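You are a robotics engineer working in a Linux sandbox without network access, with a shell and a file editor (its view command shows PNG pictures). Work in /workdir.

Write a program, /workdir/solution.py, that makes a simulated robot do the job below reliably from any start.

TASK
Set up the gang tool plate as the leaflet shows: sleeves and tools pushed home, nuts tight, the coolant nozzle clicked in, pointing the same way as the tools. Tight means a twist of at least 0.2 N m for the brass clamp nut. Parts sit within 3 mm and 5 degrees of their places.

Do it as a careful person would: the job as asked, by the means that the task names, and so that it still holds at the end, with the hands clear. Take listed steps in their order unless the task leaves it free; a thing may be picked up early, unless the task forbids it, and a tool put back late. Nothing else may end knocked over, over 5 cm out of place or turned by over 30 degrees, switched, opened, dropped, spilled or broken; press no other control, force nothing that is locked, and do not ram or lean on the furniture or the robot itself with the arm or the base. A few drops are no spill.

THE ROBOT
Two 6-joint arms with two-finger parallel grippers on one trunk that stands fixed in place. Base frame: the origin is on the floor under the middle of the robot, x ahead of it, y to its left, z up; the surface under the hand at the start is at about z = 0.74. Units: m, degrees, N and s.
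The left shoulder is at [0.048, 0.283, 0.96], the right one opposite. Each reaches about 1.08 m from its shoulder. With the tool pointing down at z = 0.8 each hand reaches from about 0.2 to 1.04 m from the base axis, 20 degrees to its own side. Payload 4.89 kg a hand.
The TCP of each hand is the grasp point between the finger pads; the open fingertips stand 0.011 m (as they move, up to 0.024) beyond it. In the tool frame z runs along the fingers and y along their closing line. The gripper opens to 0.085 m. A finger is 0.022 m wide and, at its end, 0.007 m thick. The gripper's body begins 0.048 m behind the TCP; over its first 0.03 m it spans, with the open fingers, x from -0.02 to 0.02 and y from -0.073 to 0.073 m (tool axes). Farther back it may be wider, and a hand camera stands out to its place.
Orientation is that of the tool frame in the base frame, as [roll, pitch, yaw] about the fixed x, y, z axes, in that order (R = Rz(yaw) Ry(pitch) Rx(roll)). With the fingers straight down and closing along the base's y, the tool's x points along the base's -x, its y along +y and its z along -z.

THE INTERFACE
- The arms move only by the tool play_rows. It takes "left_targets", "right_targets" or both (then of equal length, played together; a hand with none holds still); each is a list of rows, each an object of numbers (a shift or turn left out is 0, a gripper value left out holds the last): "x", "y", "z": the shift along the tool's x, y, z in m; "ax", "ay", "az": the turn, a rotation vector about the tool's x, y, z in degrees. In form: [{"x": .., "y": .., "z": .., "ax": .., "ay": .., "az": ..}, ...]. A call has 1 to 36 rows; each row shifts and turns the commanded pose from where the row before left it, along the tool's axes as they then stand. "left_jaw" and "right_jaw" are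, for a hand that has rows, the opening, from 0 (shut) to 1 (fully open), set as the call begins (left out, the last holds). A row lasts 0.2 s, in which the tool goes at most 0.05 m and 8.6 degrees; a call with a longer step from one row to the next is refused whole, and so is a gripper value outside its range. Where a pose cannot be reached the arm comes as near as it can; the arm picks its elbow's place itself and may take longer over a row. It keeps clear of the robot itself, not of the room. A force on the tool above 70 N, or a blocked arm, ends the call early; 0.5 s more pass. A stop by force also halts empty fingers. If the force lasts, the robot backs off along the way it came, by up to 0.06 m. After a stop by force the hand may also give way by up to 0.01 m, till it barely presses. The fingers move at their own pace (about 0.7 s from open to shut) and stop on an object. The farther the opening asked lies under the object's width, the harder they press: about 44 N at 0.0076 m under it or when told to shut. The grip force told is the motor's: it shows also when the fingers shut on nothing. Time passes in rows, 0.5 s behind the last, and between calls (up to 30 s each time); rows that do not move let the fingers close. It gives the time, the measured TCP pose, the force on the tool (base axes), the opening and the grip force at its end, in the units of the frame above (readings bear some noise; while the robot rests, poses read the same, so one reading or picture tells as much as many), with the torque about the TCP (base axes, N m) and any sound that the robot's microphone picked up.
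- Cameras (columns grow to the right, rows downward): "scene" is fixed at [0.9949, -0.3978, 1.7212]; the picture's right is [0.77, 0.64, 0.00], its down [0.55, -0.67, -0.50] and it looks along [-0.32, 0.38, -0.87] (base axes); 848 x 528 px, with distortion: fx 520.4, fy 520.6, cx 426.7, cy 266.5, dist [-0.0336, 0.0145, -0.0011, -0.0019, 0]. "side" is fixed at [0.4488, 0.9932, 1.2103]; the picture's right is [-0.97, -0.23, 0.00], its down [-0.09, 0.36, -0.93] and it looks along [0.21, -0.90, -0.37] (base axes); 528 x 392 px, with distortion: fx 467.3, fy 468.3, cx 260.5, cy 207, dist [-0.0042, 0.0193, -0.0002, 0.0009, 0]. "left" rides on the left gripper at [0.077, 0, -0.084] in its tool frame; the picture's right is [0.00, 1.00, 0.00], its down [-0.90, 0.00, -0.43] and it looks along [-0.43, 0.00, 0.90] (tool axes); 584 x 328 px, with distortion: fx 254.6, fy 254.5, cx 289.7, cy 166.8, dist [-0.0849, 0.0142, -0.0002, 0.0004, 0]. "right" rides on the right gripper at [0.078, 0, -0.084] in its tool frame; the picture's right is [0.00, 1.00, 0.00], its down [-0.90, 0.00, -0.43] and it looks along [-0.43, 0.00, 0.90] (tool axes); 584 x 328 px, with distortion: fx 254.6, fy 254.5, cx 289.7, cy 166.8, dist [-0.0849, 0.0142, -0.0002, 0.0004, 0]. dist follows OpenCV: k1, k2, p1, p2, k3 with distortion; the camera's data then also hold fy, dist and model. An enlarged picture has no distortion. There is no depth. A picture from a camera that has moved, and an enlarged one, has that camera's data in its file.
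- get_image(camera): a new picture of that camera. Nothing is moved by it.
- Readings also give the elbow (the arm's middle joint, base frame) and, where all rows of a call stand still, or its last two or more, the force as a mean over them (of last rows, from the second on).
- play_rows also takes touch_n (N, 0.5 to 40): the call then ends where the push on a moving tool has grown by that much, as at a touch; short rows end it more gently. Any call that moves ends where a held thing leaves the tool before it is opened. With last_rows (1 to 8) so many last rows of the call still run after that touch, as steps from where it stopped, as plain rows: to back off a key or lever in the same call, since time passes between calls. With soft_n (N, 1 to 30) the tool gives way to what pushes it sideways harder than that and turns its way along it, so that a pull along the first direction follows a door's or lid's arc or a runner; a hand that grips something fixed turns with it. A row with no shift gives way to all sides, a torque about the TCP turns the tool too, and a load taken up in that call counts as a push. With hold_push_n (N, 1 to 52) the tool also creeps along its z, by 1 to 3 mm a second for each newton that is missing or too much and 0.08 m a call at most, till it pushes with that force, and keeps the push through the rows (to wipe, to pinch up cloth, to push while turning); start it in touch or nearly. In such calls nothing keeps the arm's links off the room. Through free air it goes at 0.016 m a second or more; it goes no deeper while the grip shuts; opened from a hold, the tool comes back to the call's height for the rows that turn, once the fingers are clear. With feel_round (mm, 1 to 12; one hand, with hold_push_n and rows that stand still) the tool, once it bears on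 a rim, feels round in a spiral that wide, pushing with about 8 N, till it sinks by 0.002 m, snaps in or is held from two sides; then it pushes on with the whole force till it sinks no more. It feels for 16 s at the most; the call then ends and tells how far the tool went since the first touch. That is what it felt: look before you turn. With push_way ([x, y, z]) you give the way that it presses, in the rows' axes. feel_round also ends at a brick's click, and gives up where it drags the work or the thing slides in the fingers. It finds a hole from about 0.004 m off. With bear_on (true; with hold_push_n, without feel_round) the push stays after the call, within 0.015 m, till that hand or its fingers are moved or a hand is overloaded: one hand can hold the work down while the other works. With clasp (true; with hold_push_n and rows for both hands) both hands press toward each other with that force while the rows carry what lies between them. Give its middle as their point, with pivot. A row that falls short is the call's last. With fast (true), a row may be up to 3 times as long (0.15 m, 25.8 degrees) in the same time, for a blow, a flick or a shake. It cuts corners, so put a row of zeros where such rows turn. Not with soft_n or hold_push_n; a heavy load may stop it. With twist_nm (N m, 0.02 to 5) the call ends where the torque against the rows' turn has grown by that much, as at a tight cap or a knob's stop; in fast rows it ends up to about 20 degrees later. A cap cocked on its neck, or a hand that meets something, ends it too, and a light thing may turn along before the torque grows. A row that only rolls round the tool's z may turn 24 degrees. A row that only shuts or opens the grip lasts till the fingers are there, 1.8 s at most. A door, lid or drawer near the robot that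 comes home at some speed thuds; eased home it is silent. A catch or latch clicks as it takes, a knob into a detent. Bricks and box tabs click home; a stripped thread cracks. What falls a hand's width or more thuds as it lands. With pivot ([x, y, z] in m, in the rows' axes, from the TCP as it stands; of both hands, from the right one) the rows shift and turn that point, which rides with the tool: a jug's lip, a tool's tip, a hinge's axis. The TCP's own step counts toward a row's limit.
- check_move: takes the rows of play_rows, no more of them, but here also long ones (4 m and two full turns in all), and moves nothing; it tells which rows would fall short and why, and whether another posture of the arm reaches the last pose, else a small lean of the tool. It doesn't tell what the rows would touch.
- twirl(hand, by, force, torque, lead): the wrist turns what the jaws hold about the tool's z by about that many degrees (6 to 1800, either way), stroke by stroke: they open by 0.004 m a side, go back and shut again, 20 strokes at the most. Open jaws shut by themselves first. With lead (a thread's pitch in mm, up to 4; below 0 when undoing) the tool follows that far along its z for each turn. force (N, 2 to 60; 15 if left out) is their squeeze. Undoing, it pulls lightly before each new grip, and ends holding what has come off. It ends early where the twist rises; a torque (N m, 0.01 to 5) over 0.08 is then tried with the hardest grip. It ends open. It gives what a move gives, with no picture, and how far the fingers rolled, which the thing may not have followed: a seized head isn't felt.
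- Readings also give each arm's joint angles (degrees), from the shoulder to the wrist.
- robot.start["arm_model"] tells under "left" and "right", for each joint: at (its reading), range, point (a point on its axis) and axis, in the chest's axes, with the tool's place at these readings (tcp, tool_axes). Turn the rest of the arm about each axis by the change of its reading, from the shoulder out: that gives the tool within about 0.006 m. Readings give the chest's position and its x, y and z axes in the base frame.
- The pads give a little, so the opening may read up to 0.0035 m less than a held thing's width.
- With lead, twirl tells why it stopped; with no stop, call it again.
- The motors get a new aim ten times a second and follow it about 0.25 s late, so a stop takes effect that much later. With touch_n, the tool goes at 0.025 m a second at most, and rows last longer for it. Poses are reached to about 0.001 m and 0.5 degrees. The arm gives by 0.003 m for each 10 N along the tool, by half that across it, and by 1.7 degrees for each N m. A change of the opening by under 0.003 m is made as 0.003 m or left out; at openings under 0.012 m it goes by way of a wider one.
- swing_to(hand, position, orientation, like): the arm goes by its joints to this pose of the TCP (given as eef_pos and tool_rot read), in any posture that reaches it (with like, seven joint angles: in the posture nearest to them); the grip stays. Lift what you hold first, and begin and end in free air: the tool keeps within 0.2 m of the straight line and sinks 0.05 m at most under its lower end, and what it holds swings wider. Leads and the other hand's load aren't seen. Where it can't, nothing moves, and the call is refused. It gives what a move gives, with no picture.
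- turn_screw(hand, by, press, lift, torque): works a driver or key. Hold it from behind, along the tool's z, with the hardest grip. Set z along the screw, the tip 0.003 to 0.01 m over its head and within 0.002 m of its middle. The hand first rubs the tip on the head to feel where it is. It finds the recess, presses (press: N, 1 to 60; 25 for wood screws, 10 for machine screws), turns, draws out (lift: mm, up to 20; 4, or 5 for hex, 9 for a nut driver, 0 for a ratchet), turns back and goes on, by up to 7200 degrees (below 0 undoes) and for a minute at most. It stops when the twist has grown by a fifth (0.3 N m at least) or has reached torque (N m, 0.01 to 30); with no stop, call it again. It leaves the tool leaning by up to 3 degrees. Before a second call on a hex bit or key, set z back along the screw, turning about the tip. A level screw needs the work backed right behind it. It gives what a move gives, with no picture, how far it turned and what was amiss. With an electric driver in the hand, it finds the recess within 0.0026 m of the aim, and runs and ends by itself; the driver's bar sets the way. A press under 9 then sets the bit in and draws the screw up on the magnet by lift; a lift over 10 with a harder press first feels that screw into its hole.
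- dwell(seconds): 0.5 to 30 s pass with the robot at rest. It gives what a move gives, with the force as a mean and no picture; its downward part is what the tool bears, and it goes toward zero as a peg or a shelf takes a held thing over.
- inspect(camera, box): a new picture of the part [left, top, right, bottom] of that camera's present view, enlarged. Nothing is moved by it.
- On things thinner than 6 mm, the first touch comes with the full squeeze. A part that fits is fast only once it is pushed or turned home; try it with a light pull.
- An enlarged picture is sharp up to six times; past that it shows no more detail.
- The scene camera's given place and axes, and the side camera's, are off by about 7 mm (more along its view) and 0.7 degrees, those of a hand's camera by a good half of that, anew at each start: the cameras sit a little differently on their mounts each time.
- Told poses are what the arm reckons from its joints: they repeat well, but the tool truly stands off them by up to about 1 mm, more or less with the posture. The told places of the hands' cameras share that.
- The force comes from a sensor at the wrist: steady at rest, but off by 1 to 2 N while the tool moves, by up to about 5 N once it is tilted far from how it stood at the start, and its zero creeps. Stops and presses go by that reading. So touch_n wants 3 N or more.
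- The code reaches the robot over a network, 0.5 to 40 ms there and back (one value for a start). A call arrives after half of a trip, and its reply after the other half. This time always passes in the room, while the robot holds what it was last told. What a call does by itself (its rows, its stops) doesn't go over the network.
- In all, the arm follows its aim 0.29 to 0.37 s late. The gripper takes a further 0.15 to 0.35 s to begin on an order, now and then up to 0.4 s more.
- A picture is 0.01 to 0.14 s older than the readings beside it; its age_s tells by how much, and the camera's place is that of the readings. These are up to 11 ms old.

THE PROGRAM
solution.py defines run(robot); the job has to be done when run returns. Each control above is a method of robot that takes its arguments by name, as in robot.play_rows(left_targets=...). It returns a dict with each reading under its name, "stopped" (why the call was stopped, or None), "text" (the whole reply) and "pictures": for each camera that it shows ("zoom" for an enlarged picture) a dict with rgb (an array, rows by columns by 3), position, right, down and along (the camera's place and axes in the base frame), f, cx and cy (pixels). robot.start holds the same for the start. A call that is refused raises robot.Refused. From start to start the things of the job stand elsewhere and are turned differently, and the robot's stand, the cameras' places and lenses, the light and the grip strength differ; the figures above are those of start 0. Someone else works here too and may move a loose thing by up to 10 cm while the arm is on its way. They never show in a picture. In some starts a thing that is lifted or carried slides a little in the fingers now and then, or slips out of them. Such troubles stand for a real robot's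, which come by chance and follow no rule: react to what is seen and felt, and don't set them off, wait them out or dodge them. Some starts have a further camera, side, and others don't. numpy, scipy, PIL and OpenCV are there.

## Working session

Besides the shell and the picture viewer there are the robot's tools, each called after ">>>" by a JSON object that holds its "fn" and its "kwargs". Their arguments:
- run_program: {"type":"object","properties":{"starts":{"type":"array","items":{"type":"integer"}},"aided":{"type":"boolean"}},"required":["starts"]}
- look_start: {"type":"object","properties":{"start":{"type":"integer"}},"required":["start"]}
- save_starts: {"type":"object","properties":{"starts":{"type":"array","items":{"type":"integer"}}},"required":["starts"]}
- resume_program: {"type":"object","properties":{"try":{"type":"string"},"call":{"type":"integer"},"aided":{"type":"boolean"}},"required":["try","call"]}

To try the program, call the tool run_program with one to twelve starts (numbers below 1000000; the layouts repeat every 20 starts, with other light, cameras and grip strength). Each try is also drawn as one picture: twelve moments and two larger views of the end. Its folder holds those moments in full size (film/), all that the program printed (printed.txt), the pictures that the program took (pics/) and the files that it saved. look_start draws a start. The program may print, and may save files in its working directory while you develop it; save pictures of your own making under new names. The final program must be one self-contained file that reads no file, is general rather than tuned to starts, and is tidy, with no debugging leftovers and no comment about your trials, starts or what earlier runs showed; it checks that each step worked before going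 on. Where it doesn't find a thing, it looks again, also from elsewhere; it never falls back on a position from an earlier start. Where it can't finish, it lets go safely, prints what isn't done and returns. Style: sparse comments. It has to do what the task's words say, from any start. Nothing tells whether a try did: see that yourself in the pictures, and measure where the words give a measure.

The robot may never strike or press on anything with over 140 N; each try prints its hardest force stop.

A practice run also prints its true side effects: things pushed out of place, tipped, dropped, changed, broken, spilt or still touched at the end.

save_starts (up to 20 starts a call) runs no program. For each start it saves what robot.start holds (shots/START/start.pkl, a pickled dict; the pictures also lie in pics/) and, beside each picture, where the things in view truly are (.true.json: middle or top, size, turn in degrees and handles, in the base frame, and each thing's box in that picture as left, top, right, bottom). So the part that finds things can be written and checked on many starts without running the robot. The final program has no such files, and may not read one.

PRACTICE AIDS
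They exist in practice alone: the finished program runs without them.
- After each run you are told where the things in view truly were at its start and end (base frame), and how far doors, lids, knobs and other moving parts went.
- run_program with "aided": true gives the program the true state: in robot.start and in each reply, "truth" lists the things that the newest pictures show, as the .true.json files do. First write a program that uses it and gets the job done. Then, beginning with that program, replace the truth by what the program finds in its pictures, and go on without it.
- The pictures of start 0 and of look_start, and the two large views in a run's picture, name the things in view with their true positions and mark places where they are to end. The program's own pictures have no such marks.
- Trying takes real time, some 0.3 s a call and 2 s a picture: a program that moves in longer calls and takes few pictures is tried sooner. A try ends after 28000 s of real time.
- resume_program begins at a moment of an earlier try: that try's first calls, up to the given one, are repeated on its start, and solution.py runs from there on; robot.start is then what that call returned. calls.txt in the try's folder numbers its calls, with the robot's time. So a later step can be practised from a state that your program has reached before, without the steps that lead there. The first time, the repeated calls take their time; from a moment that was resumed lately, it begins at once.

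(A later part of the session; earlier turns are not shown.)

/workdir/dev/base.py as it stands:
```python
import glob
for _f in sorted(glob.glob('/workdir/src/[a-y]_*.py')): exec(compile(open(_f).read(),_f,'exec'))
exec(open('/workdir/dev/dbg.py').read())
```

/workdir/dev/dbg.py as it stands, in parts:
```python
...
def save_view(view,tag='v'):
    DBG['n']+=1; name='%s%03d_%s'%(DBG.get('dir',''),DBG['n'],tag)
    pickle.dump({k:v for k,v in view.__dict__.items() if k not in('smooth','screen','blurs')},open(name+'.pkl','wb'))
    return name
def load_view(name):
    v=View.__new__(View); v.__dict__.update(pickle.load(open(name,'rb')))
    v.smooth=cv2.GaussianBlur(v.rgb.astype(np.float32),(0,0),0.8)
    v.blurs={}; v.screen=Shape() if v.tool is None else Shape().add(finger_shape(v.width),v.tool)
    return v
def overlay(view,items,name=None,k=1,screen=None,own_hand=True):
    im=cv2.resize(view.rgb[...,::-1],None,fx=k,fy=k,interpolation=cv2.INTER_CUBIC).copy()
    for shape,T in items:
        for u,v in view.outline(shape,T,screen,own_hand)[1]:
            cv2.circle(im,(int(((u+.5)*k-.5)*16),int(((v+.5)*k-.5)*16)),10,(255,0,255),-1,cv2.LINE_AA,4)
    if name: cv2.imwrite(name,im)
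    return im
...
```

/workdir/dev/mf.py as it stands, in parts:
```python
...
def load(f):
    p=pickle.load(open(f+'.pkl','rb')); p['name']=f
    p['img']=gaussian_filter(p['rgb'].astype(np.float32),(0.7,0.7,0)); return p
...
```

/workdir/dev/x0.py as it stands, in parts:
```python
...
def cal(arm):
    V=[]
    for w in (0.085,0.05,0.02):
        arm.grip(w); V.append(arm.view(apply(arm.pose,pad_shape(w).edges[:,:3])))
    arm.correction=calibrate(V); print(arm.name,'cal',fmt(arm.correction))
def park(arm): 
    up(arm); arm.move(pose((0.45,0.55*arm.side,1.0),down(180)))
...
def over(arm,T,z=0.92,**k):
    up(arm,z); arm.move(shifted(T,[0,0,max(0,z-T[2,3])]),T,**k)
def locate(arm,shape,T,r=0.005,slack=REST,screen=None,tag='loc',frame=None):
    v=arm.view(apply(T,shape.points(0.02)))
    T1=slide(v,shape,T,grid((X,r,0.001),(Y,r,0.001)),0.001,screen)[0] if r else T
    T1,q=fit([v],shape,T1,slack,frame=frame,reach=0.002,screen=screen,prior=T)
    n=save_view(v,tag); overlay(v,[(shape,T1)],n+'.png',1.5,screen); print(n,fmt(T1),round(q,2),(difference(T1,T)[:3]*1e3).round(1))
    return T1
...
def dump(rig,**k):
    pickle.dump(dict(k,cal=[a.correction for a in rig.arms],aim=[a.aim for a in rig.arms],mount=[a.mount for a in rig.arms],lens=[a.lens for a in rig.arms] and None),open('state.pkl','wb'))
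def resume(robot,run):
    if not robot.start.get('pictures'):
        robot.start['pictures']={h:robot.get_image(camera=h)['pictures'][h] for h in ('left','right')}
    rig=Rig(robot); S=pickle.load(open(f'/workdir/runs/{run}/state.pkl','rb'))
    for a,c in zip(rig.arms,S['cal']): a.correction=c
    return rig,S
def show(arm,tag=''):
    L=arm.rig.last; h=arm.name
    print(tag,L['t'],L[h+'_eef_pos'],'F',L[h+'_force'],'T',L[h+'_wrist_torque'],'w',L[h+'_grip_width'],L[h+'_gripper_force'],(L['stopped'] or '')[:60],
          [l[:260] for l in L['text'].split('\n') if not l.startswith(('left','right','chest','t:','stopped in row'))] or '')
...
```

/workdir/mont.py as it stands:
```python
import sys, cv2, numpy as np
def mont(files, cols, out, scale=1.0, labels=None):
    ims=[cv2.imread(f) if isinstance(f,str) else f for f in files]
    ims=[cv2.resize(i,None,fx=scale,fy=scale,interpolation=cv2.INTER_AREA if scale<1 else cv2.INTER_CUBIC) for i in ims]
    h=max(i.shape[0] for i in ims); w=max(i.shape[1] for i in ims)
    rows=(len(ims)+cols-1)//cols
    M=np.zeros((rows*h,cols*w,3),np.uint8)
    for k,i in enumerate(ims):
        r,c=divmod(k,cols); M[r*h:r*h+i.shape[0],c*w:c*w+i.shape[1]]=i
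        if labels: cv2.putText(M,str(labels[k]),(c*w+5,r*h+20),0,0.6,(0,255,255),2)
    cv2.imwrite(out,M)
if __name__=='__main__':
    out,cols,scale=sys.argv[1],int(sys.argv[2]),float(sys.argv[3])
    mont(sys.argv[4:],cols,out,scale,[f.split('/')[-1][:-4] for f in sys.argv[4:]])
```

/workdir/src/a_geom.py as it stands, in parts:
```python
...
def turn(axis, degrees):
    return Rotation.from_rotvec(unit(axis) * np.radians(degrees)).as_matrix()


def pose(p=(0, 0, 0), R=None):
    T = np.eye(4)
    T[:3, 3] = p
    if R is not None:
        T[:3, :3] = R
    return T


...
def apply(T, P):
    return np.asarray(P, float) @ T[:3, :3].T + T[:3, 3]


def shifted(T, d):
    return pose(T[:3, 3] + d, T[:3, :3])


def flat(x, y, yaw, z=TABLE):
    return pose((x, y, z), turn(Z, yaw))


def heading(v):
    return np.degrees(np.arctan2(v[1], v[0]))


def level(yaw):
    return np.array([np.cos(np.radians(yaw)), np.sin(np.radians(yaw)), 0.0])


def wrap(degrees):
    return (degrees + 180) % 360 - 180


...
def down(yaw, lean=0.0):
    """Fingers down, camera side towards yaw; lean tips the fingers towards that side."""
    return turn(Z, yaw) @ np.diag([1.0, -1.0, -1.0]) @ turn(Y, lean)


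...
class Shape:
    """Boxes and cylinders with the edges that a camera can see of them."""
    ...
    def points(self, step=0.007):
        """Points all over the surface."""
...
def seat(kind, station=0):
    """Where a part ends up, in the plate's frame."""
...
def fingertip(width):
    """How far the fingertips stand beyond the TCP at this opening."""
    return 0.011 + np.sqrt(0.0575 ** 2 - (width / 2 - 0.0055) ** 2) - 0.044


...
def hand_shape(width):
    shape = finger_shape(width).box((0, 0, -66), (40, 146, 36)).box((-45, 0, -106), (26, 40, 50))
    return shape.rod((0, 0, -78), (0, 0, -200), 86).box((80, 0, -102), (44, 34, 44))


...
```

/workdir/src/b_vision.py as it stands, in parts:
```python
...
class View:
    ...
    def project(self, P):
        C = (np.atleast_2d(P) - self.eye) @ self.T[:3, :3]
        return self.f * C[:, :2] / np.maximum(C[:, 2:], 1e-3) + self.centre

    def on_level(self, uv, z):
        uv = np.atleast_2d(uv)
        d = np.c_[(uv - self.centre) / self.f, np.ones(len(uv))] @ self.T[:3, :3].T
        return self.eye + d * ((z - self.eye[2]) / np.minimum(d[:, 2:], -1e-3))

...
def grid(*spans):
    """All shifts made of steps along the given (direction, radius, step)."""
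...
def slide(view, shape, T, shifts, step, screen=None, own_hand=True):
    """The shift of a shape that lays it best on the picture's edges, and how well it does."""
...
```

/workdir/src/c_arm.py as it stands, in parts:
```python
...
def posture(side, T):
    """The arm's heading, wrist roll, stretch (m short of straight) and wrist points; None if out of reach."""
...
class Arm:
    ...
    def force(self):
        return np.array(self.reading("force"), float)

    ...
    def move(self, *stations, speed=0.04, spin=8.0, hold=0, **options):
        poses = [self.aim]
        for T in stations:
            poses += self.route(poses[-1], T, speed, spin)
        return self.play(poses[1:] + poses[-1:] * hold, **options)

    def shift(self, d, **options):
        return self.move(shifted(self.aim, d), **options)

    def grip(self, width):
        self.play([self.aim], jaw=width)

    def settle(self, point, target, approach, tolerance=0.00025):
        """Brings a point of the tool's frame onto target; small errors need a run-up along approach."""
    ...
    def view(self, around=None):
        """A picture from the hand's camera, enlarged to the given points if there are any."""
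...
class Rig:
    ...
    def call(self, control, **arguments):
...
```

View /workdir/v/a.png

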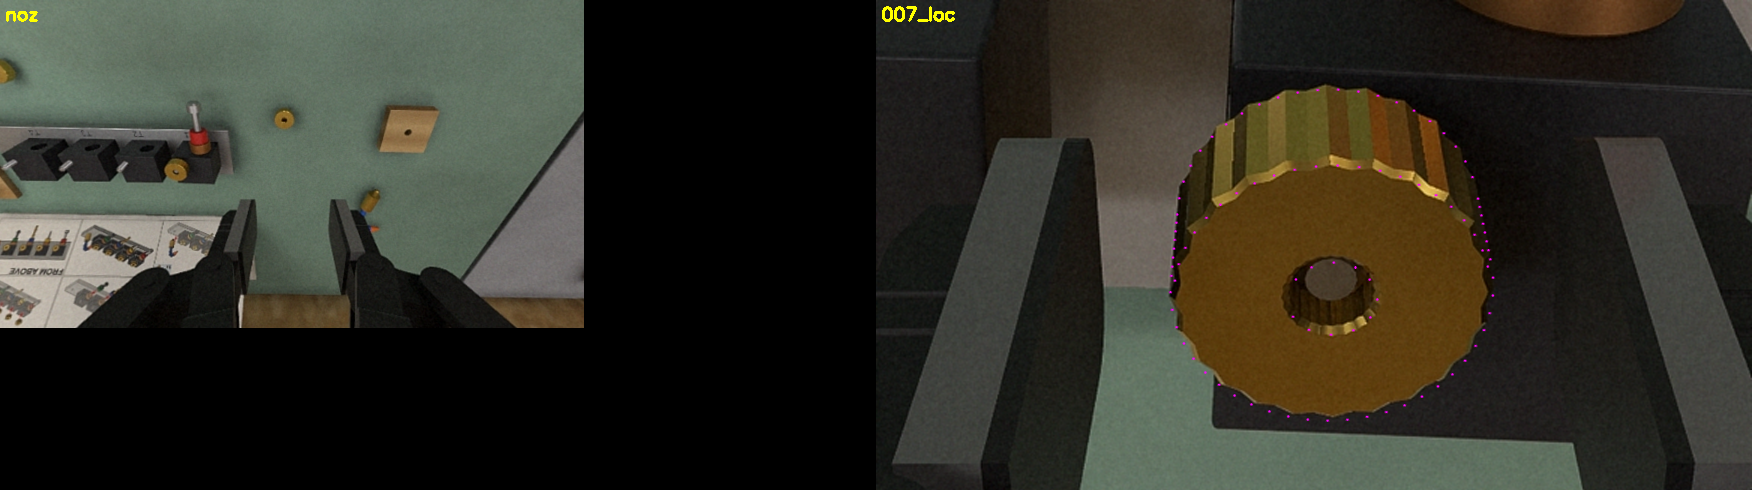

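```bash
cd /workdir; cat > solution.py <<'E'
exec(open('/workdir/dev/x0.py').read())
LY=pose((0,0,0.010),np.array([[0,0,1.],[1,0,0],[0,1,0]])@turn(Z,-8))
def find_nozzle(arm,T):
    v=arm.view(apply(T,NOZZLE.points(0.02))+np.random.uniform(-.015,.015,(len(NOZZLE.points(0.02)),3)))
    c=apply(T,[0,0,0.02]); best=None
    for dy in range(-24,25,6):
        T0=pose(c)@pose(R=turn(Z,dy))@pose(-c)@T
        T1,m=slide(v,NOZZLE,T0,grid((X,0.014,0.002),(Y,0.014,0.002)),0.002)
        T1,q=fit([v],NOZZLE,T1,(5,5,.5,3,3,6),reach=0.003)
        if best is None or q>best[0]: best=(q,T1)
    n=save_view(v,'noz'); overlay(v,[(NOZZLE,best[1])],n+'.png',1.5); print(n,round(best[0],2),fmt(best[1]@inv(LY))); return best[1]
def run(robot):
    rig,S=resume(robot,'010_start17'); P=S['P']
    v=load_view('/workdir/runs/010_start17/009_noz.pkl')
    arm=rig.left; v=arm.view()
    rgb=v.rgb.astype(int); 
    b=v.on_level(load_view('/workdir/runs/010_start17/009_noz.pkl').project(np.zeros(3))*0+[374,201],0.75)[0]; t=v.on_level([380,230],0.745)[0]
    yaw=heading(t-b)-np.degrees(np.arctan2(49,60)); T=flat(*(b-level(yaw)*0.015)[:2],yaw)@LY
    arm.grip(0.06); arm.move(pose(apply(T,[0,0,0.03])+[0,0,0.09],down(180))); T=find_nozzle(arm,T)
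    g=pose(apply(T,[0,0,0.015])*[1,1,0]+[0,0,0.742+fingertip(0.02)],down(min((heading(T[:3,2]),heading(T[:3,2])+180),key=lambda y:abs(wrap(y-180)))))
    arm.grip(0.04); arm.move(shifted(g,[0,0,0.03]),g,speed=0.015); arm.grip(0); show(arm,'grip'); G=inv(arm.pose)@T
    arm.shift([0,0,0.07]); T=flat(0.52,-0.03,-110)@LY
    arm.move(shifted(T@inv(G),[0,0,0.07]),shifted(T@inv(G),[0,0,0.005])); arm.shift([0,0,-0.008],speed=0.002,touch_n=3); arm.grip(0.04); park(arm)
    arm=rig.right; cal(arm); arm.grip(0.045)
    over(arm,pose(apply(T,[0,0,0.03])+[0,0,0.09],down(180))); T=find_nozzle(arm,T)
    goal=P@seat('nozzle'); a=52
    def grasp(T):
        L=flat(*T[:2,3],heading(T[:3,2]),0.75); R=L[:3,:3]@down(180,a)
        return pose(apply(L,[0.017,0,0.002])-R[:,2]*(fingertip(0.02)-0.008),R)
    g=grasp(T); G=inv(g)@T; print('post',posture(-1,g)[:3],posture(-1,goal@inv(G))[:3],'low',apply(g,hand_shape(0.03).points())[:,2].min(),apply(goal@inv(G),hand_shape(0.03).points())[:,2].min())
    arm.move(shifted(g,[0,0,0.09])); arm.move(shifted(g,[0,0,0.03]),speed=0.02)
    T=locate(arm,NOZZLE,T,0.003,(3,3,.4,2,2,3)); g=grasp(T)
    arm.move(shifted(g,[0,0,0.01]),g,speed=0.005,touch_n=5); show(arm,'at')
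    arm.grip(0); show(arm,'grip'); G=inv(arm.pose)@T
    arm.shift([0,0,0.12]); arm.move(shifted(goal@inv(G),[0,0,0.12])); arm.move(shifted(goal@inv(G),[0,0,0.025]),speed=0.02); show(arm,'over')
    Tw=locate(arm,NOZZLE,arm.pose@G,0,(2,.3,2,.5,4,.5),tag='held',frame=arm.pose[:3,:3]); G=inv(arm.pose)@Tw
    P=locate(arm,PLATE,P,0.002,(2,2,.4,.1,.1,.5),Shape().add(NOZZLE,Tw),tag='plate'); goal=P@seat('nozzle')
    v=arm.view(); cv2.imwrite('pre.png',v.rgb[...,::-1])
    arm.move(shifted(goal@inv(G),[0,0,0.014]),speed=0.005); arm.settle(apply(G,[0,0,-0.009]),goal[:3,3]+[0,0,0.003],-Z)
    dump(rig,P=P,G=G)
    for n in (5,10,15,20):
        arm.shift([0,0,-0.016],speed=0.002,touch_n=n); show(arm,'push'); print(fmt(inv(goal)@arm.pose@G))
        if 'click' in rig.last['text'] or arm.force[2]>45: break
    Tw=locate(arm,NOZZLE,arm.pose@G,0,(2,.3,2,.5,4,.5),tag='held',frame=arm.pose[:3,:3]); print(fmt(inv(goal)@Tw))
    arm.shift([0,0,0.002+arm.force[2]*0.0002]); rig.call('dwell',seconds=0.5); show(arm,'eased'); print(fmt(inv(goal)@arm.pose@G))
    arm.shift([0,0,0.002]); rig.call('dwell',seconds=0.5); show(arm,'pull');print(fmt(inv(goal)@arm.pose@G))
    arm.grip(0.04); arm.shift(-arm.aim[:3,2]*0.04); T=locate(arm,NOZZLE,goal,0,(1,1,3,1,1,10)); print(fmt(inv(goal)@T))
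E
```

```text
(no output)
```

>>> {"fn": "resume_program", "kwargs": {"try": "010_start17", "call": 178}}

```text
start 17: the program crashed; ended at 400 s after 0 calls; force stops 0; side effects: none; picture: runs/011_start17/film.png
truly, at the start (base frame, m): gang tool plate middle [0.713, -0.036, 0.775], turned -91.0 degrees; split tool holder middle [0.511, 0.062, 0.76], turned 65.0 degrees; bronze reducing sleeve middle [0.768, -0.26, 0.77], turned -90.0 degrees; red bar stop middle [0.639, -0.371, 0.77], turned -90.0 degrees; split tool holder middle [0.431, 0.208, 0.76], turned -27.0 degrees; bronze reducing sleeve middle [0.768, -0.316, 0.77], turned -90.0 degrees; yellow center drill middle [0.641, -0.259, 0.77], turned -90.0 degrees; split tool holder middle [0.643, 0.259, 0.76], turned 122.0 degrees; bronze reducing sleeve middle [0.768, -0.372, 0.77], turned -90.0 degrees; blue twist drill middle [0.629, -0.427, 0.77], turned -90.0 degrees; split tool holder middle [0.507, 0.192, 0.76], turned -158.0 degrees; bronze reducing sleeve middle [0.767, -0.428, 0.77], turned -90.0 degrees; green countersink middle [0.639, -0.315, 0.77], turned -90.0 degrees; brass clamp nut middle [0.62, -0.075, 0.748], turned -126.0 degrees; brass clamp nut middle [0.512, -0.167, 0.748], turned -75.0 degrees; brass clamp nut middle [0.666, 0.192, 0.748], turned 3.0 degrees
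truly, at the end (base frame, m): gang tool plate middle [0.713, -0.036, 0.775], turned -91.0 degrees; split tool holder middle [0.715, 0.081, 0.776], turned -93.0 degrees; bronze reducing sleeve middle [0.706, 0.088, 0.778], turned -92.0 degrees; red bar stop middle [0.675, 0.089, 0.777], turned -92.0 degrees; split tool holder middle [0.714, 0.015, 0.776], turned -91.0 degrees; bronze reducing sleeve middle [0.768, -0.316, 0.77], turned -90.0 degrees; yellow center drill middle [0.641, -0.259, 0.77], turned -90.0 degrees; split tool holder middle [0.712, -0.052, 0.776], turned -91.0 degrees; bronze reducing sleeve middle [0.768, -0.372, 0.77], turned -90.0 degrees; blue twist drill middle [0.629, -0.427, 0.77], turned -90.0 degrees; split tool holder middle [0.711, -0.117, 0.776], turned -91.0 degrees; bronze reducing sleeve middle [0.767, -0.428, 0.77], turned -90.0 degrees; green countersink middle [0.639, -0.315, 0.77], turned -90.0 degrees; brass clamp nut middle [0.706, 0.067, 0.804], turned -148.0 degrees; brass clamp nut middle [0.512, -0.167, 0.748], turned -75.0 degrees; brass clamp nut middle [0.666, 0.192, 0.748], turned 3.0 degrees
Traceback (most recent call last):
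  File "solution.py", line 13, in run
    rig,S=resume(robot,'010_start17'); P=S['P']
          ~~~~~~^^^^^^^^^^^^^^^^^^^^^
  File "<string>", line 28, in resume
  File "/workdir/src/c_arm.py", line 137, in __init__
    self.left, self.right = Arm(self, "left"), Arm(self, "right")
                                               ~~~^^^^^^^^^^^^^^^
  File "/workdir/src/c_arm.py", line 33, in __init__
    picture = rig.robot.start["pictures"][name]
              ~~~~~~~~~~~~~~~~~~~~~~~~~~~^^^^^^
KeyError: 'right'
```

```bash
cd /workdir; sed -i "s/    if not robot.start.get('pictures'):/    if True:/" dev/x0.py
```

```text
(no output)
```

>>> {"fn": "resume_program", "kwargs": {"try": "010_start17", "call": 178}}

```text
start 17: the program ran to its end; ended at 476 s after 52 calls; force stops 0; side effects: none; picture: runs/012_start17/film.png
truly, at the start (base frame, m): gang tool plate middle [0.713, -0.036, 0.775], turned -91.0 degrees; split tool holder middle [0.511, 0.062, 0.76], turned 65.0 degrees; bronze reducing sleeve middle [0.768, -0.26, 0.77], turned -90.0 degrees; red bar stop middle [0.639, -0.371, 0.77], turned -90.0 degrees; split tool holder middle [0.431, 0.208, 0.76], turned -27.0 degrees; bronze reducing sleeve middle [0.768, -0.316, 0.77], turned -90.0 degrees; yellow center drill middle [0.641, -0.259, 0.77], turned -90.0 degrees; split tool holder middle [0.643, 0.259, 0.76], turned 122.0 degrees; bronze reducing sleeve middle [0.768, -0.372, 0.77], turned -90.0 degrees; blue twist drill middle [0.629, -0.427, 0.77], turned -90.0 degrees; split tool holder middle [0.507, 0.192, 0.76], turned -158.0 degrees; bronze reducing sleeve middle [0.767, -0.428, 0.77], turned -90.0 degrees; green countersink middle [0.639, -0.315, 0.77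], turned -90.0 degrees; brass clamp nut middle [0.62, -0.075, 0.748], turned -126.0 degrees; brass clamp nut middle [0.512, -0.167, 0.748], turned -75.0 degrees; brass clamp nut middle [0.666, 0.192, 0.748], turned 3.0 degrees
truly, at the end (base frame, m): gang tool plate middle [0.713, -0.036, 0.775], turned -91.0 degrees; split tool holder middle [0.715, 0.081, 0.776], turned -93.0 degrees; bronze reducing sleeve middle [0.706, 0.088, 0.778], turned -92.0 degrees; red bar stop middle [0.675, 0.09, 0.777], turned -92.0 degrees; split tool holder middle [0.714, 0.015, 0.776], turned -91.0 degrees; bronze reducing sleeve middle [0.768, -0.316, 0.77], turned -90.0 degrees; yellow center drill middle [0.641, -0.259, 0.77], turned -90.0 degrees; split tool holder middle [0.712, -0.052, 0.776], turned -91.0 degrees; bronze reducing sleeve middle [0.768, -0.372, 0.77], turned -90.0 degrees; blue twist drill middle [0.629, -0.427, 0.77], turned -90.0 degrees; split tool holder middle [0.711, -0.117, 0.776], turned -91.0 degrees; bronze reducing sleeve middle [0.767, -0.428, 0.77], turned -90.0 degrees; green countersink middle [0.639, -0.315, 0.77], turned -90.0 degrees; brass clamp nut middle [0.706, 0.067, 0.804], turned -148.0 degrees; brass clamp nut middle [0.512, -0.167, 0.748], turned -75.0 degrees; brass clamp nut middle [0.666, 0.192, 0.748], turned 3.0 degrees
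001_noz 0.94 [794.82 329.18 739.77][  0.02   0.07 -16.36]
grip 408.9 [0.8097, 0.3241, 0.767] F [-0.3, 0.3, 0.5] T [-0.07, -0.01, 0.0] w 0.0195 39.0  
right cal [ 0.61 -3.21  3.46][ 0.25 -0.19  0.41]
002_noz 0.9 [518.88 -29.72 739.55][   1.41    0.73 -109.81]
post (np.float64(7.083950594042399), np.float64(-129.4817445617384), np.float64(0.4849545740207314)) (np.float64(-4.16382360833051), np.float64(102.19174298310477), np.float64(0.2459805166527521)) low 0.7387845168299619 0.7604603484443947
003_loc [518.91 -28.77 749.26][ 91.47   6.59 -20.17] 0.89 [ 0.3  1.  -0.3]
at 441.7 [0.5074, -0.0569, 0.7618] F [1.2, 0.1, 2.5] T [-0.13, 0.17, 0.17] w 0.0452 0.1  
grip 444.1 [0.5075, -0.0571, 0.7632] F [-0.7, -2.1, 7.5] T [-0.12, 0.22, 0.14] w 0.02 38.9  
over 456.6 [0.7236, -0.1857, 0.8106] F [1.6, -0.2, 0.6] T [-0.12, 0.2, 0.15] w 0.0195 38.8  
004_held [ 721.8  -172.51  780.96][ -1.7   -0.52 178.69] 0.53 [ 0.5 -1.4  0.5]
005_plate [711.71 -36.57 739.51][  0.01  -0.   -91.1 ] 0.62 [-1.  -0.2 -0.5]
push 463.3 [0.7225, -0.1842, 0.7941] F [1.2, -0.6, -0.2] T [-0.12, 0.21, 0.16] w 0.0195 39.1 stopped in row 4 (right hand): the force on the tool changed 
[0.28 0.23 8.51][ 0.17 -0.24 -0.18]
push 465.1 [0.7224, -0.1843, 0.7914] F [0.4, 0.2, 1.3] T [-0.06, 0.18, 0.13] w 0.0195 38.4 stopped in row 6 (right hand): the force on the tool changed 
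[0.38 0.27 5.83][ 0.07 -0.25 -0.18]
push 466.8 [0.7225, -0.1844, 0.7904] F [0.6, -0.1, 1.6] T [0.04, 0.21, 0.14] w 0.0195 38.9 stopped in row 6 (right hand): the force on the tool changed 
[0.28 0.37 4.83][ 0.07 -0.25 -0.18]
push 468.7 [0.7226, -0.1842, 0.787] F [1.5, -0.3, -4.8] T [-0.1, 0.15, 0.13] w 0.0195 38.2 stopped in row 7 (right hand): the force on the tool changed ['heard: snap']
[0.17 0.27 1.39][ 0.27 -0.22 -0.18]
006_held [ 721.44 -173.1   757.13][  1.49  -0.39 178.7 ] 0.69 [ 0.5 -1.   0.2]
[-0.37  1.31  1.61][ 1.48 -0.4  -0.2 ]
eased 470.7 [0.7226, -0.1841, 0.7871] F [1.0, -2.5, -9.9] T [-0.31, 0.15, 0.13] w 0.0195 38.9  
[0.17 0.28 1.44][ 0.47 -0.2  -0.18]
pull 472.6 [0.7225, -0.1839, 0.7872] F [2.3, -3.4, -14.9] T [-0.35, 0.14, 0.14] w 0.0195 38.9  
[0.26 0.19 1.5 ][ 0.67 -0.18 -0.18]
007_loc [ 721.51 -171.86  757.21][ -0.45  -0.38 178.87] 0.82 [ 0.4 -0.1  1.7]
[-0.41  0.08  1.68][-0.45 -0.39 -0.03]
```

```bash
cd /workdir/runs/012_start17; python3 ../../mont.py ../../v/a.png 3 0.58 001_noz.png 003_loc.png 004_held.png 005_plate.png 006_held.png 007_loc.png; cd /workdir; python3 - <<'E'
import pickle,numpy as np
for i in range(20):
    s=pickle.load(open(f'shots/{i}/start.pkl','rb')); o=[]
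    for c in ('left','right'):
        a=s['pictures'][c]['rgb'].reshape(-1,3).astype(int); m=(a[:,1]>a[:,0]+4)&(a[:,1]>a[:,2]-4)&(a[:,1]>50)
        o.append((np.median(a[m],0).astype(int).tolist(),round(m.mean(),2)))
    print(i,o,np.round(s['left_eef_pos'],2),np.round(s['right_eef_pos'],2),np.round(s['chest position'],3))
E
```

```text
0 [([97, 115, 104], np.float64(0.56)), ([98, 121, 109], np.float64(0.63))] [0.65 0.23 1.06] [ 0.64 -0.3   1.07] [0.   0.   0.96]
1 [([121, 144, 128], np.float64(0.62)), ([137, 160, 144], np.float64(0.75))] [0.68 0.35 1.01] [ 0.59 -0.24  1.03] [-0.    0.    0.96]
2 [([92, 108, 93], np.float64(0.61)), ([96, 119, 105], np.float64(0.59))] [0.71 0.35 0.99] [ 0.71 -0.29  1.  ] [ 0.   -0.    0.96]
3 [([98, 114, 102], np.float64(0.61)), ([111, 129, 112], np.float64(0.58))] [0.52 0.35 1.05] [ 0.69 -0.26  1.03] [-0.   -0.    0.96]
4 [([111, 129, 107], np.float64(0.67)), ([106, 123, 103], np.float64(0.61))] [0.57 0.31 1.03] [ 0.62 -0.24  1.03] [-0.    0.    0.96]
5 [([92, 113, 99], np.float64(0.61)), ([102, 118, 100], np.float64(0.49))] [0.61 0.14 1.08] [ 0.65 -0.45  1.01] [-0.   -0.    0.96]
6 [([110, 130, 115], np.float64(0.56)), ([116, 136, 118], np.float64(0.57))] [0.66 0.39 1.05] [ 0.68 -0.21  0.99] [0.   0.   0.96]
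7 [([91, 112, 101], np.float64(0.52)), ([114, 130, 113], np.float64(0.48))] [0.67 0.36 1.06] [ 0.66 -0.33  1.04] [0.   0.   0.96]
8 [([90, 115, 107], np.float64(0.76)), ([109, 126, 108], np.float64(0.56))] [0.54 0.28 1.01] [ 0.66 -0.2   1.05] [-0.   -0.    0.96]
9 [([110, 131, 115], np.float64(0.73)), ([105, 121, 105], np.float64(0.69))] [0.55 0.1  1.  ] [ 0.5  -0.32  1.  ] [-0.   -0.    0.96]
10 [([110, 129, 111], np.float64(0.75)), ([103, 123, 110], np.float64(0.64))] [0.55 0.3  1.  ] [ 0.66 -0.22  1.05] [0.   0.   0.96]
11 [([123, 150, 133], np.float64(0.62)), ([130, 153, 133], np.float64(0.66))] [0.66 0.41 1.02] [ 0.58 -0.23  1.07] [-0.   -0.    0.96]
12 [([109, 134, 121], np.float64(0.73)), ([123, 150, 137], np.float64(0.76))] [0.59 0.24 0.99] [ 0.56 -0.2   1.04] [0.   0.   0.96]
13 [([95, 116, 105], np.float64(0.64)), ([110, 137, 124], np.float64(0.78))] [0.53 0.29 1.09] [ 0.54 -0.14  1.09] [-0.   -0.    0.96]
14 [([130, 145, 124], np.float64(0.68)), ([107, 127, 110], np.float64(0.66))] [0.55 0.08 1.  ] [ 0.52 -0.31  0.99] [0.   0.   0.96]
15 [([137, 153, 137], np.float64(0.7)), ([149, 178, 163], np.float64(0.7))] [0.6  0.26 1.02] [ 0.64 -0.21  1.09] [0.   0.   0.96]
16 [([103, 126, 117], np.float64(0.55)), ([121, 142, 128], np.float64(0.62))] [0.69 0.37 1.04] [ 0.55 -0.12  1.05] [ 0.   -0.    0.96]
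17 [([102, 119, 102], np.float64(0.7)), ([104, 122, 104], np.float64(0.5))] [0.55 0.13 1.  ] [ 0.66 -0.43  1.02] [ 0.   -0.    0.96]
18 [([92, 110, 100], np.float64(0.54)), ([108, 128, 119], np.float64(0.67))] [0.65 0.3  1.07] [ 0.54 -0.13  1.03] [ 0.   -0.    0.96]
19 [([103, 121, 112], np.float64(0.71)), ([103, 121, 111], np.float64(0.67))] [0.55 0.1  1.07] [ 0.59 -0.43  0.99] [0.   0.   0.96]
```

View /workdir/v/a.png

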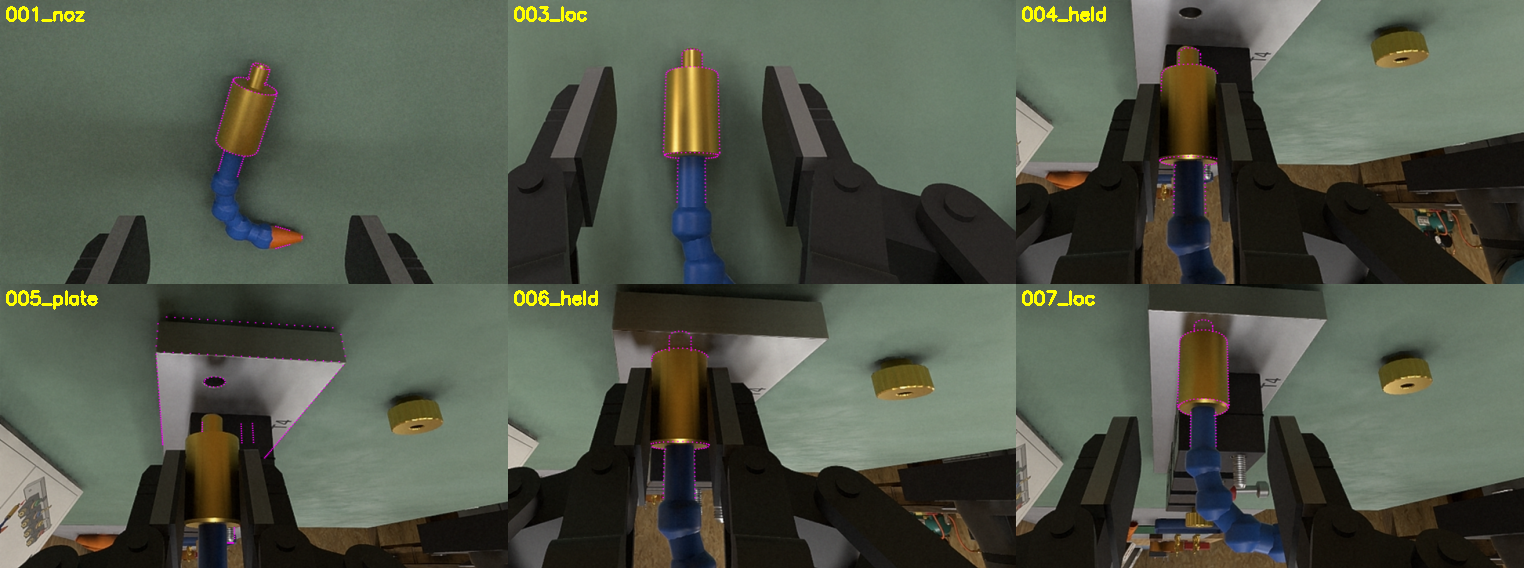

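```bash
cd /workdir; cat > dev/t7.py <<'E'
exec(open('/workdir/dev/base.py').read())
import json
for i in range(20):
    best=[]
    for f in glob.glob(f'shots/{i}/pics/*.true.json'):
        t=json.load(open(f))['things']
        if len(t)>len(best): best=t
    p=[t for t in best if 'plate' in t['name']]
    o=''.join(t['name'][0] for t in best if t['name'].split()[0] in TOOLS)
    if p:
        c=p[0]['centre']; print(i,o,c[:2],p[0]['yaw'],round(np.hypot(c[0]-.06,c[1]-.42),3),round(np.hypot(c[0]-.06,c[1]+.42),3))
print({t['name']:t['size'] for t in best})
ims=[]
for s in (2,7,11,13,16,17):
    v=load_view(sorted(glob.glob(f'runs/007_start{s}/*left_survey.pkl'))[2]); ims.append(cv2.resize(v.rgb[60:290,30:350][::-1,::-1,::-1],None,fx=1.55,fy=1.55,interpolation=cv2.INTER_CUBIC))
cv2.imwrite('v/a.png',np.vstack([np.hstack(ims[:3]),np.hstack(ims[3:])]))
E
python3 dev/t7.py
```

```text
0 rybg [0.76, 0.013] 70.0 0.81 0.823
1 rybg [0.788, -0.054] -167.0 0.869 0.815
2 rybg [0.605, 0.028] 172.0 0.671 0.705
3 rybg [0.831, 0.15] -96.0 0.817 0.959
4 rybg [0.657, -0.008] -175.0 0.735 0.725
5 rybg [0.684, -0.075] 100.0 0.796 0.713
6 rybg [0.757, 0.18] 90.0 0.737 0.92
7 rybg [0.759, 0.03] -95.0 0.8 0.831
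8 rybg [0.762, 0.134] -87.0 0.758 0.894
9 rybg [0.774, -0.063] -100.0 0.862 0.798
10 rybg [0.792, 0.157] 97.0 0.778 0.932
11 rybg [0.632, 0.042] -31.0 0.686 0.735
12 rybg [0.74, 0.021] 19.0 0.788 0.81
13 rybg [0.79, -0.024] 178.0 0.854 0.83
14 rybg [0.589, -0.136] -4.0 0.767 0.6
15 rybg [0.895, 0.053] -93.0 0.912 0.96
16 rybg [0.524, 0.165] -18.0 0.529 0.747
17 rybg [0.713, -0.036] -91.0 0.796 0.758
18 rybg [0.77, 0.072] -88.0 0.791 0.864
19 rybg [0.811, -0.063] -93.0 0.893 0.832
{'gang tool plate': [0.31, 0.07, 0.07], 'split tool holder': [0.046, 0.04, 0.04], 'bronze reducing sleeve': [0.024, 0.024, 0.046], 'red bar stop': [0.02, 0.02, 0.08], 'yellow center drill': [0.02, 0.02, 0.077], 'blue twist drill': [0.02, 0.02, 0.098], 'green countersink': [0.02, 0.02, 0.079], 'brass clamp nut': [0.025, 0.025, 0.016]}
```

View /workdir/v/a.png

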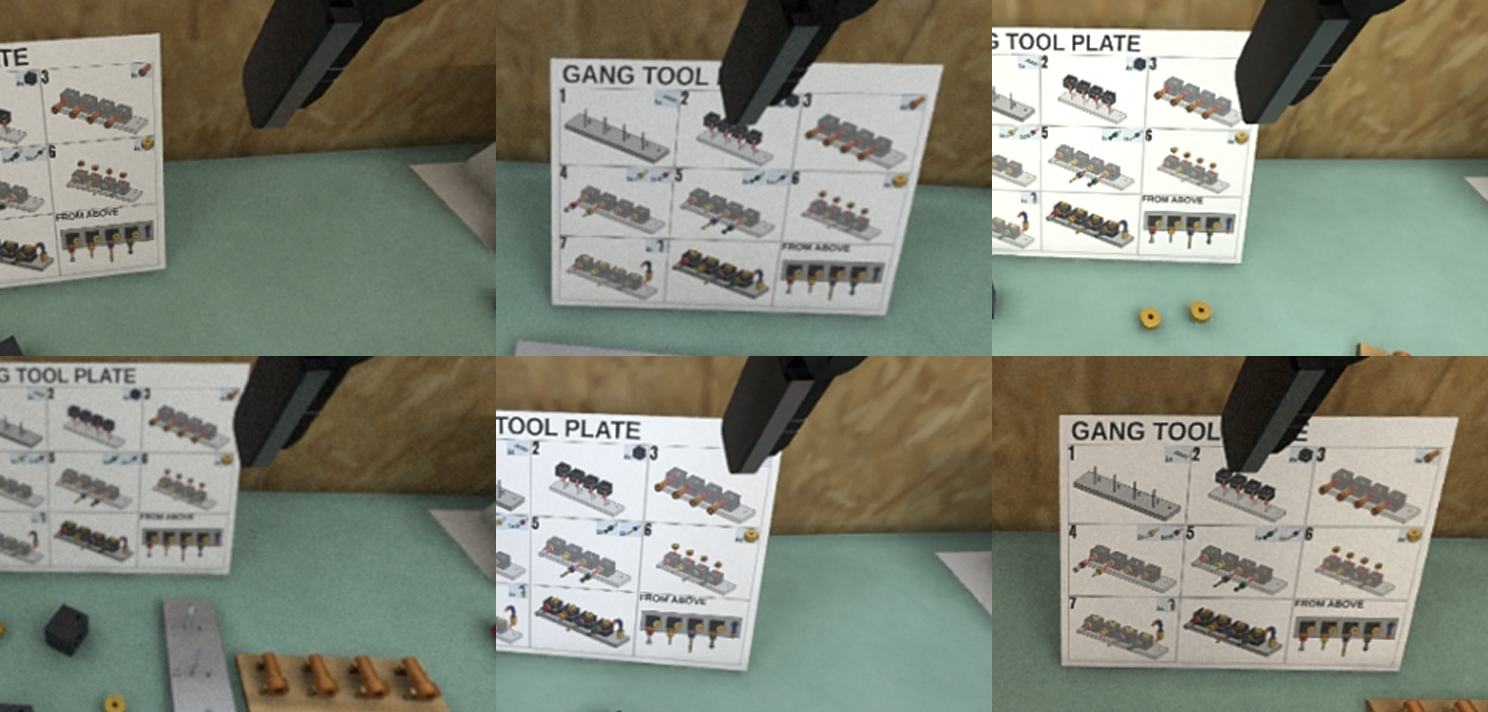

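```bash
cd /workdir; cat > src/d_colour.py <<'E'


# ---------------------------------------------------------------- colours

def colours(view):
    """Masks of the colours that matter, with the light's cast taken out by way of the green table top."""
    rgb = view.smooth + 1
    ratio = rgb / rgb[..., 1:2]
    green = (ratio[..., 0] < 0.94) & (ratio[..., 0] > 0.68) & (abs(ratio[..., 2] - 0.9) < 0.1) & (rgb[..., 1] > 70)
    table = np.median(rgb[green], axis=0) if green.mean() > 0.03 else np.array([108.0, 128.0, 114.0])
    hue, saturation, value = cv2.split(cv2.cvtColor((rgb * (np.array([0.84, 1.0, 0.89]) / table)).astype(np.float32),
                                                    cv2.COLOR_RGB2HSV))

    def tint(low, high, least, most=1.1, dimmest=0.3):
        return ((hue - low) % 360 < (high - low) % 360) & (saturation > least) & (saturation < most) & (value > dimmest)

    masks = {"table": tint(105, 180, 0.075, 0.32, 0.5), "gold": tint(35, 66, 0.58), "bronze": tint(12, 33, 0.62),
             "wood": tint(24, 48, 0.25, 0.6), "red": tint(335, 10, 0.55, dimmest=0.25),
             "blue": tint(200, 250, 0.5, dimmest=0.25), "green": tint(105, 175, 0.45, dimmest=0.25)}
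    masks["dark"] = (value < 0.62) & (saturation < 0.42) & ~masks["table"]
    masks["pale"] = (value >= 0.62) & (saturation < 0.25) & ~masks["table"]
    return masks
E
cat > dev/t8.py <<'E'
exec(open('/workdir/dev/base.py').read())
import sys; sys.path.insert(0,'/workdir')
from mont import mont
PAL=dict(table=(90,140,90),gold=(0,255,255),bronze=(0,110,255),wood=(120,170,200),red=(0,0,255),blue=(255,0,0),green=(0,255,0),dark=(0,0,0),pale=(255,255,255))
def paint(v):
    M=colours(v); im=np.full(v.rgb.shape,(200,0,200),np.uint8)
    for k,c in PAL.items(): im[M[k]]=c
    return im
if __name__=='__main__':
    ims=[]
    for s,i in ((7,0),(7,3),(2,0),(13,3),(11,0),(11,3)):
        v=load_view(sorted(glob.glob(f'runs/007_start{s}/*survey.pkl'))[i]); ims+=[v.rgb[:215,:,::-1],paint(v)[:215]]
    mont(ims,2,'v/a.png',1.2)
E
python3 dev/t8.py
```

```text
(no output)
```

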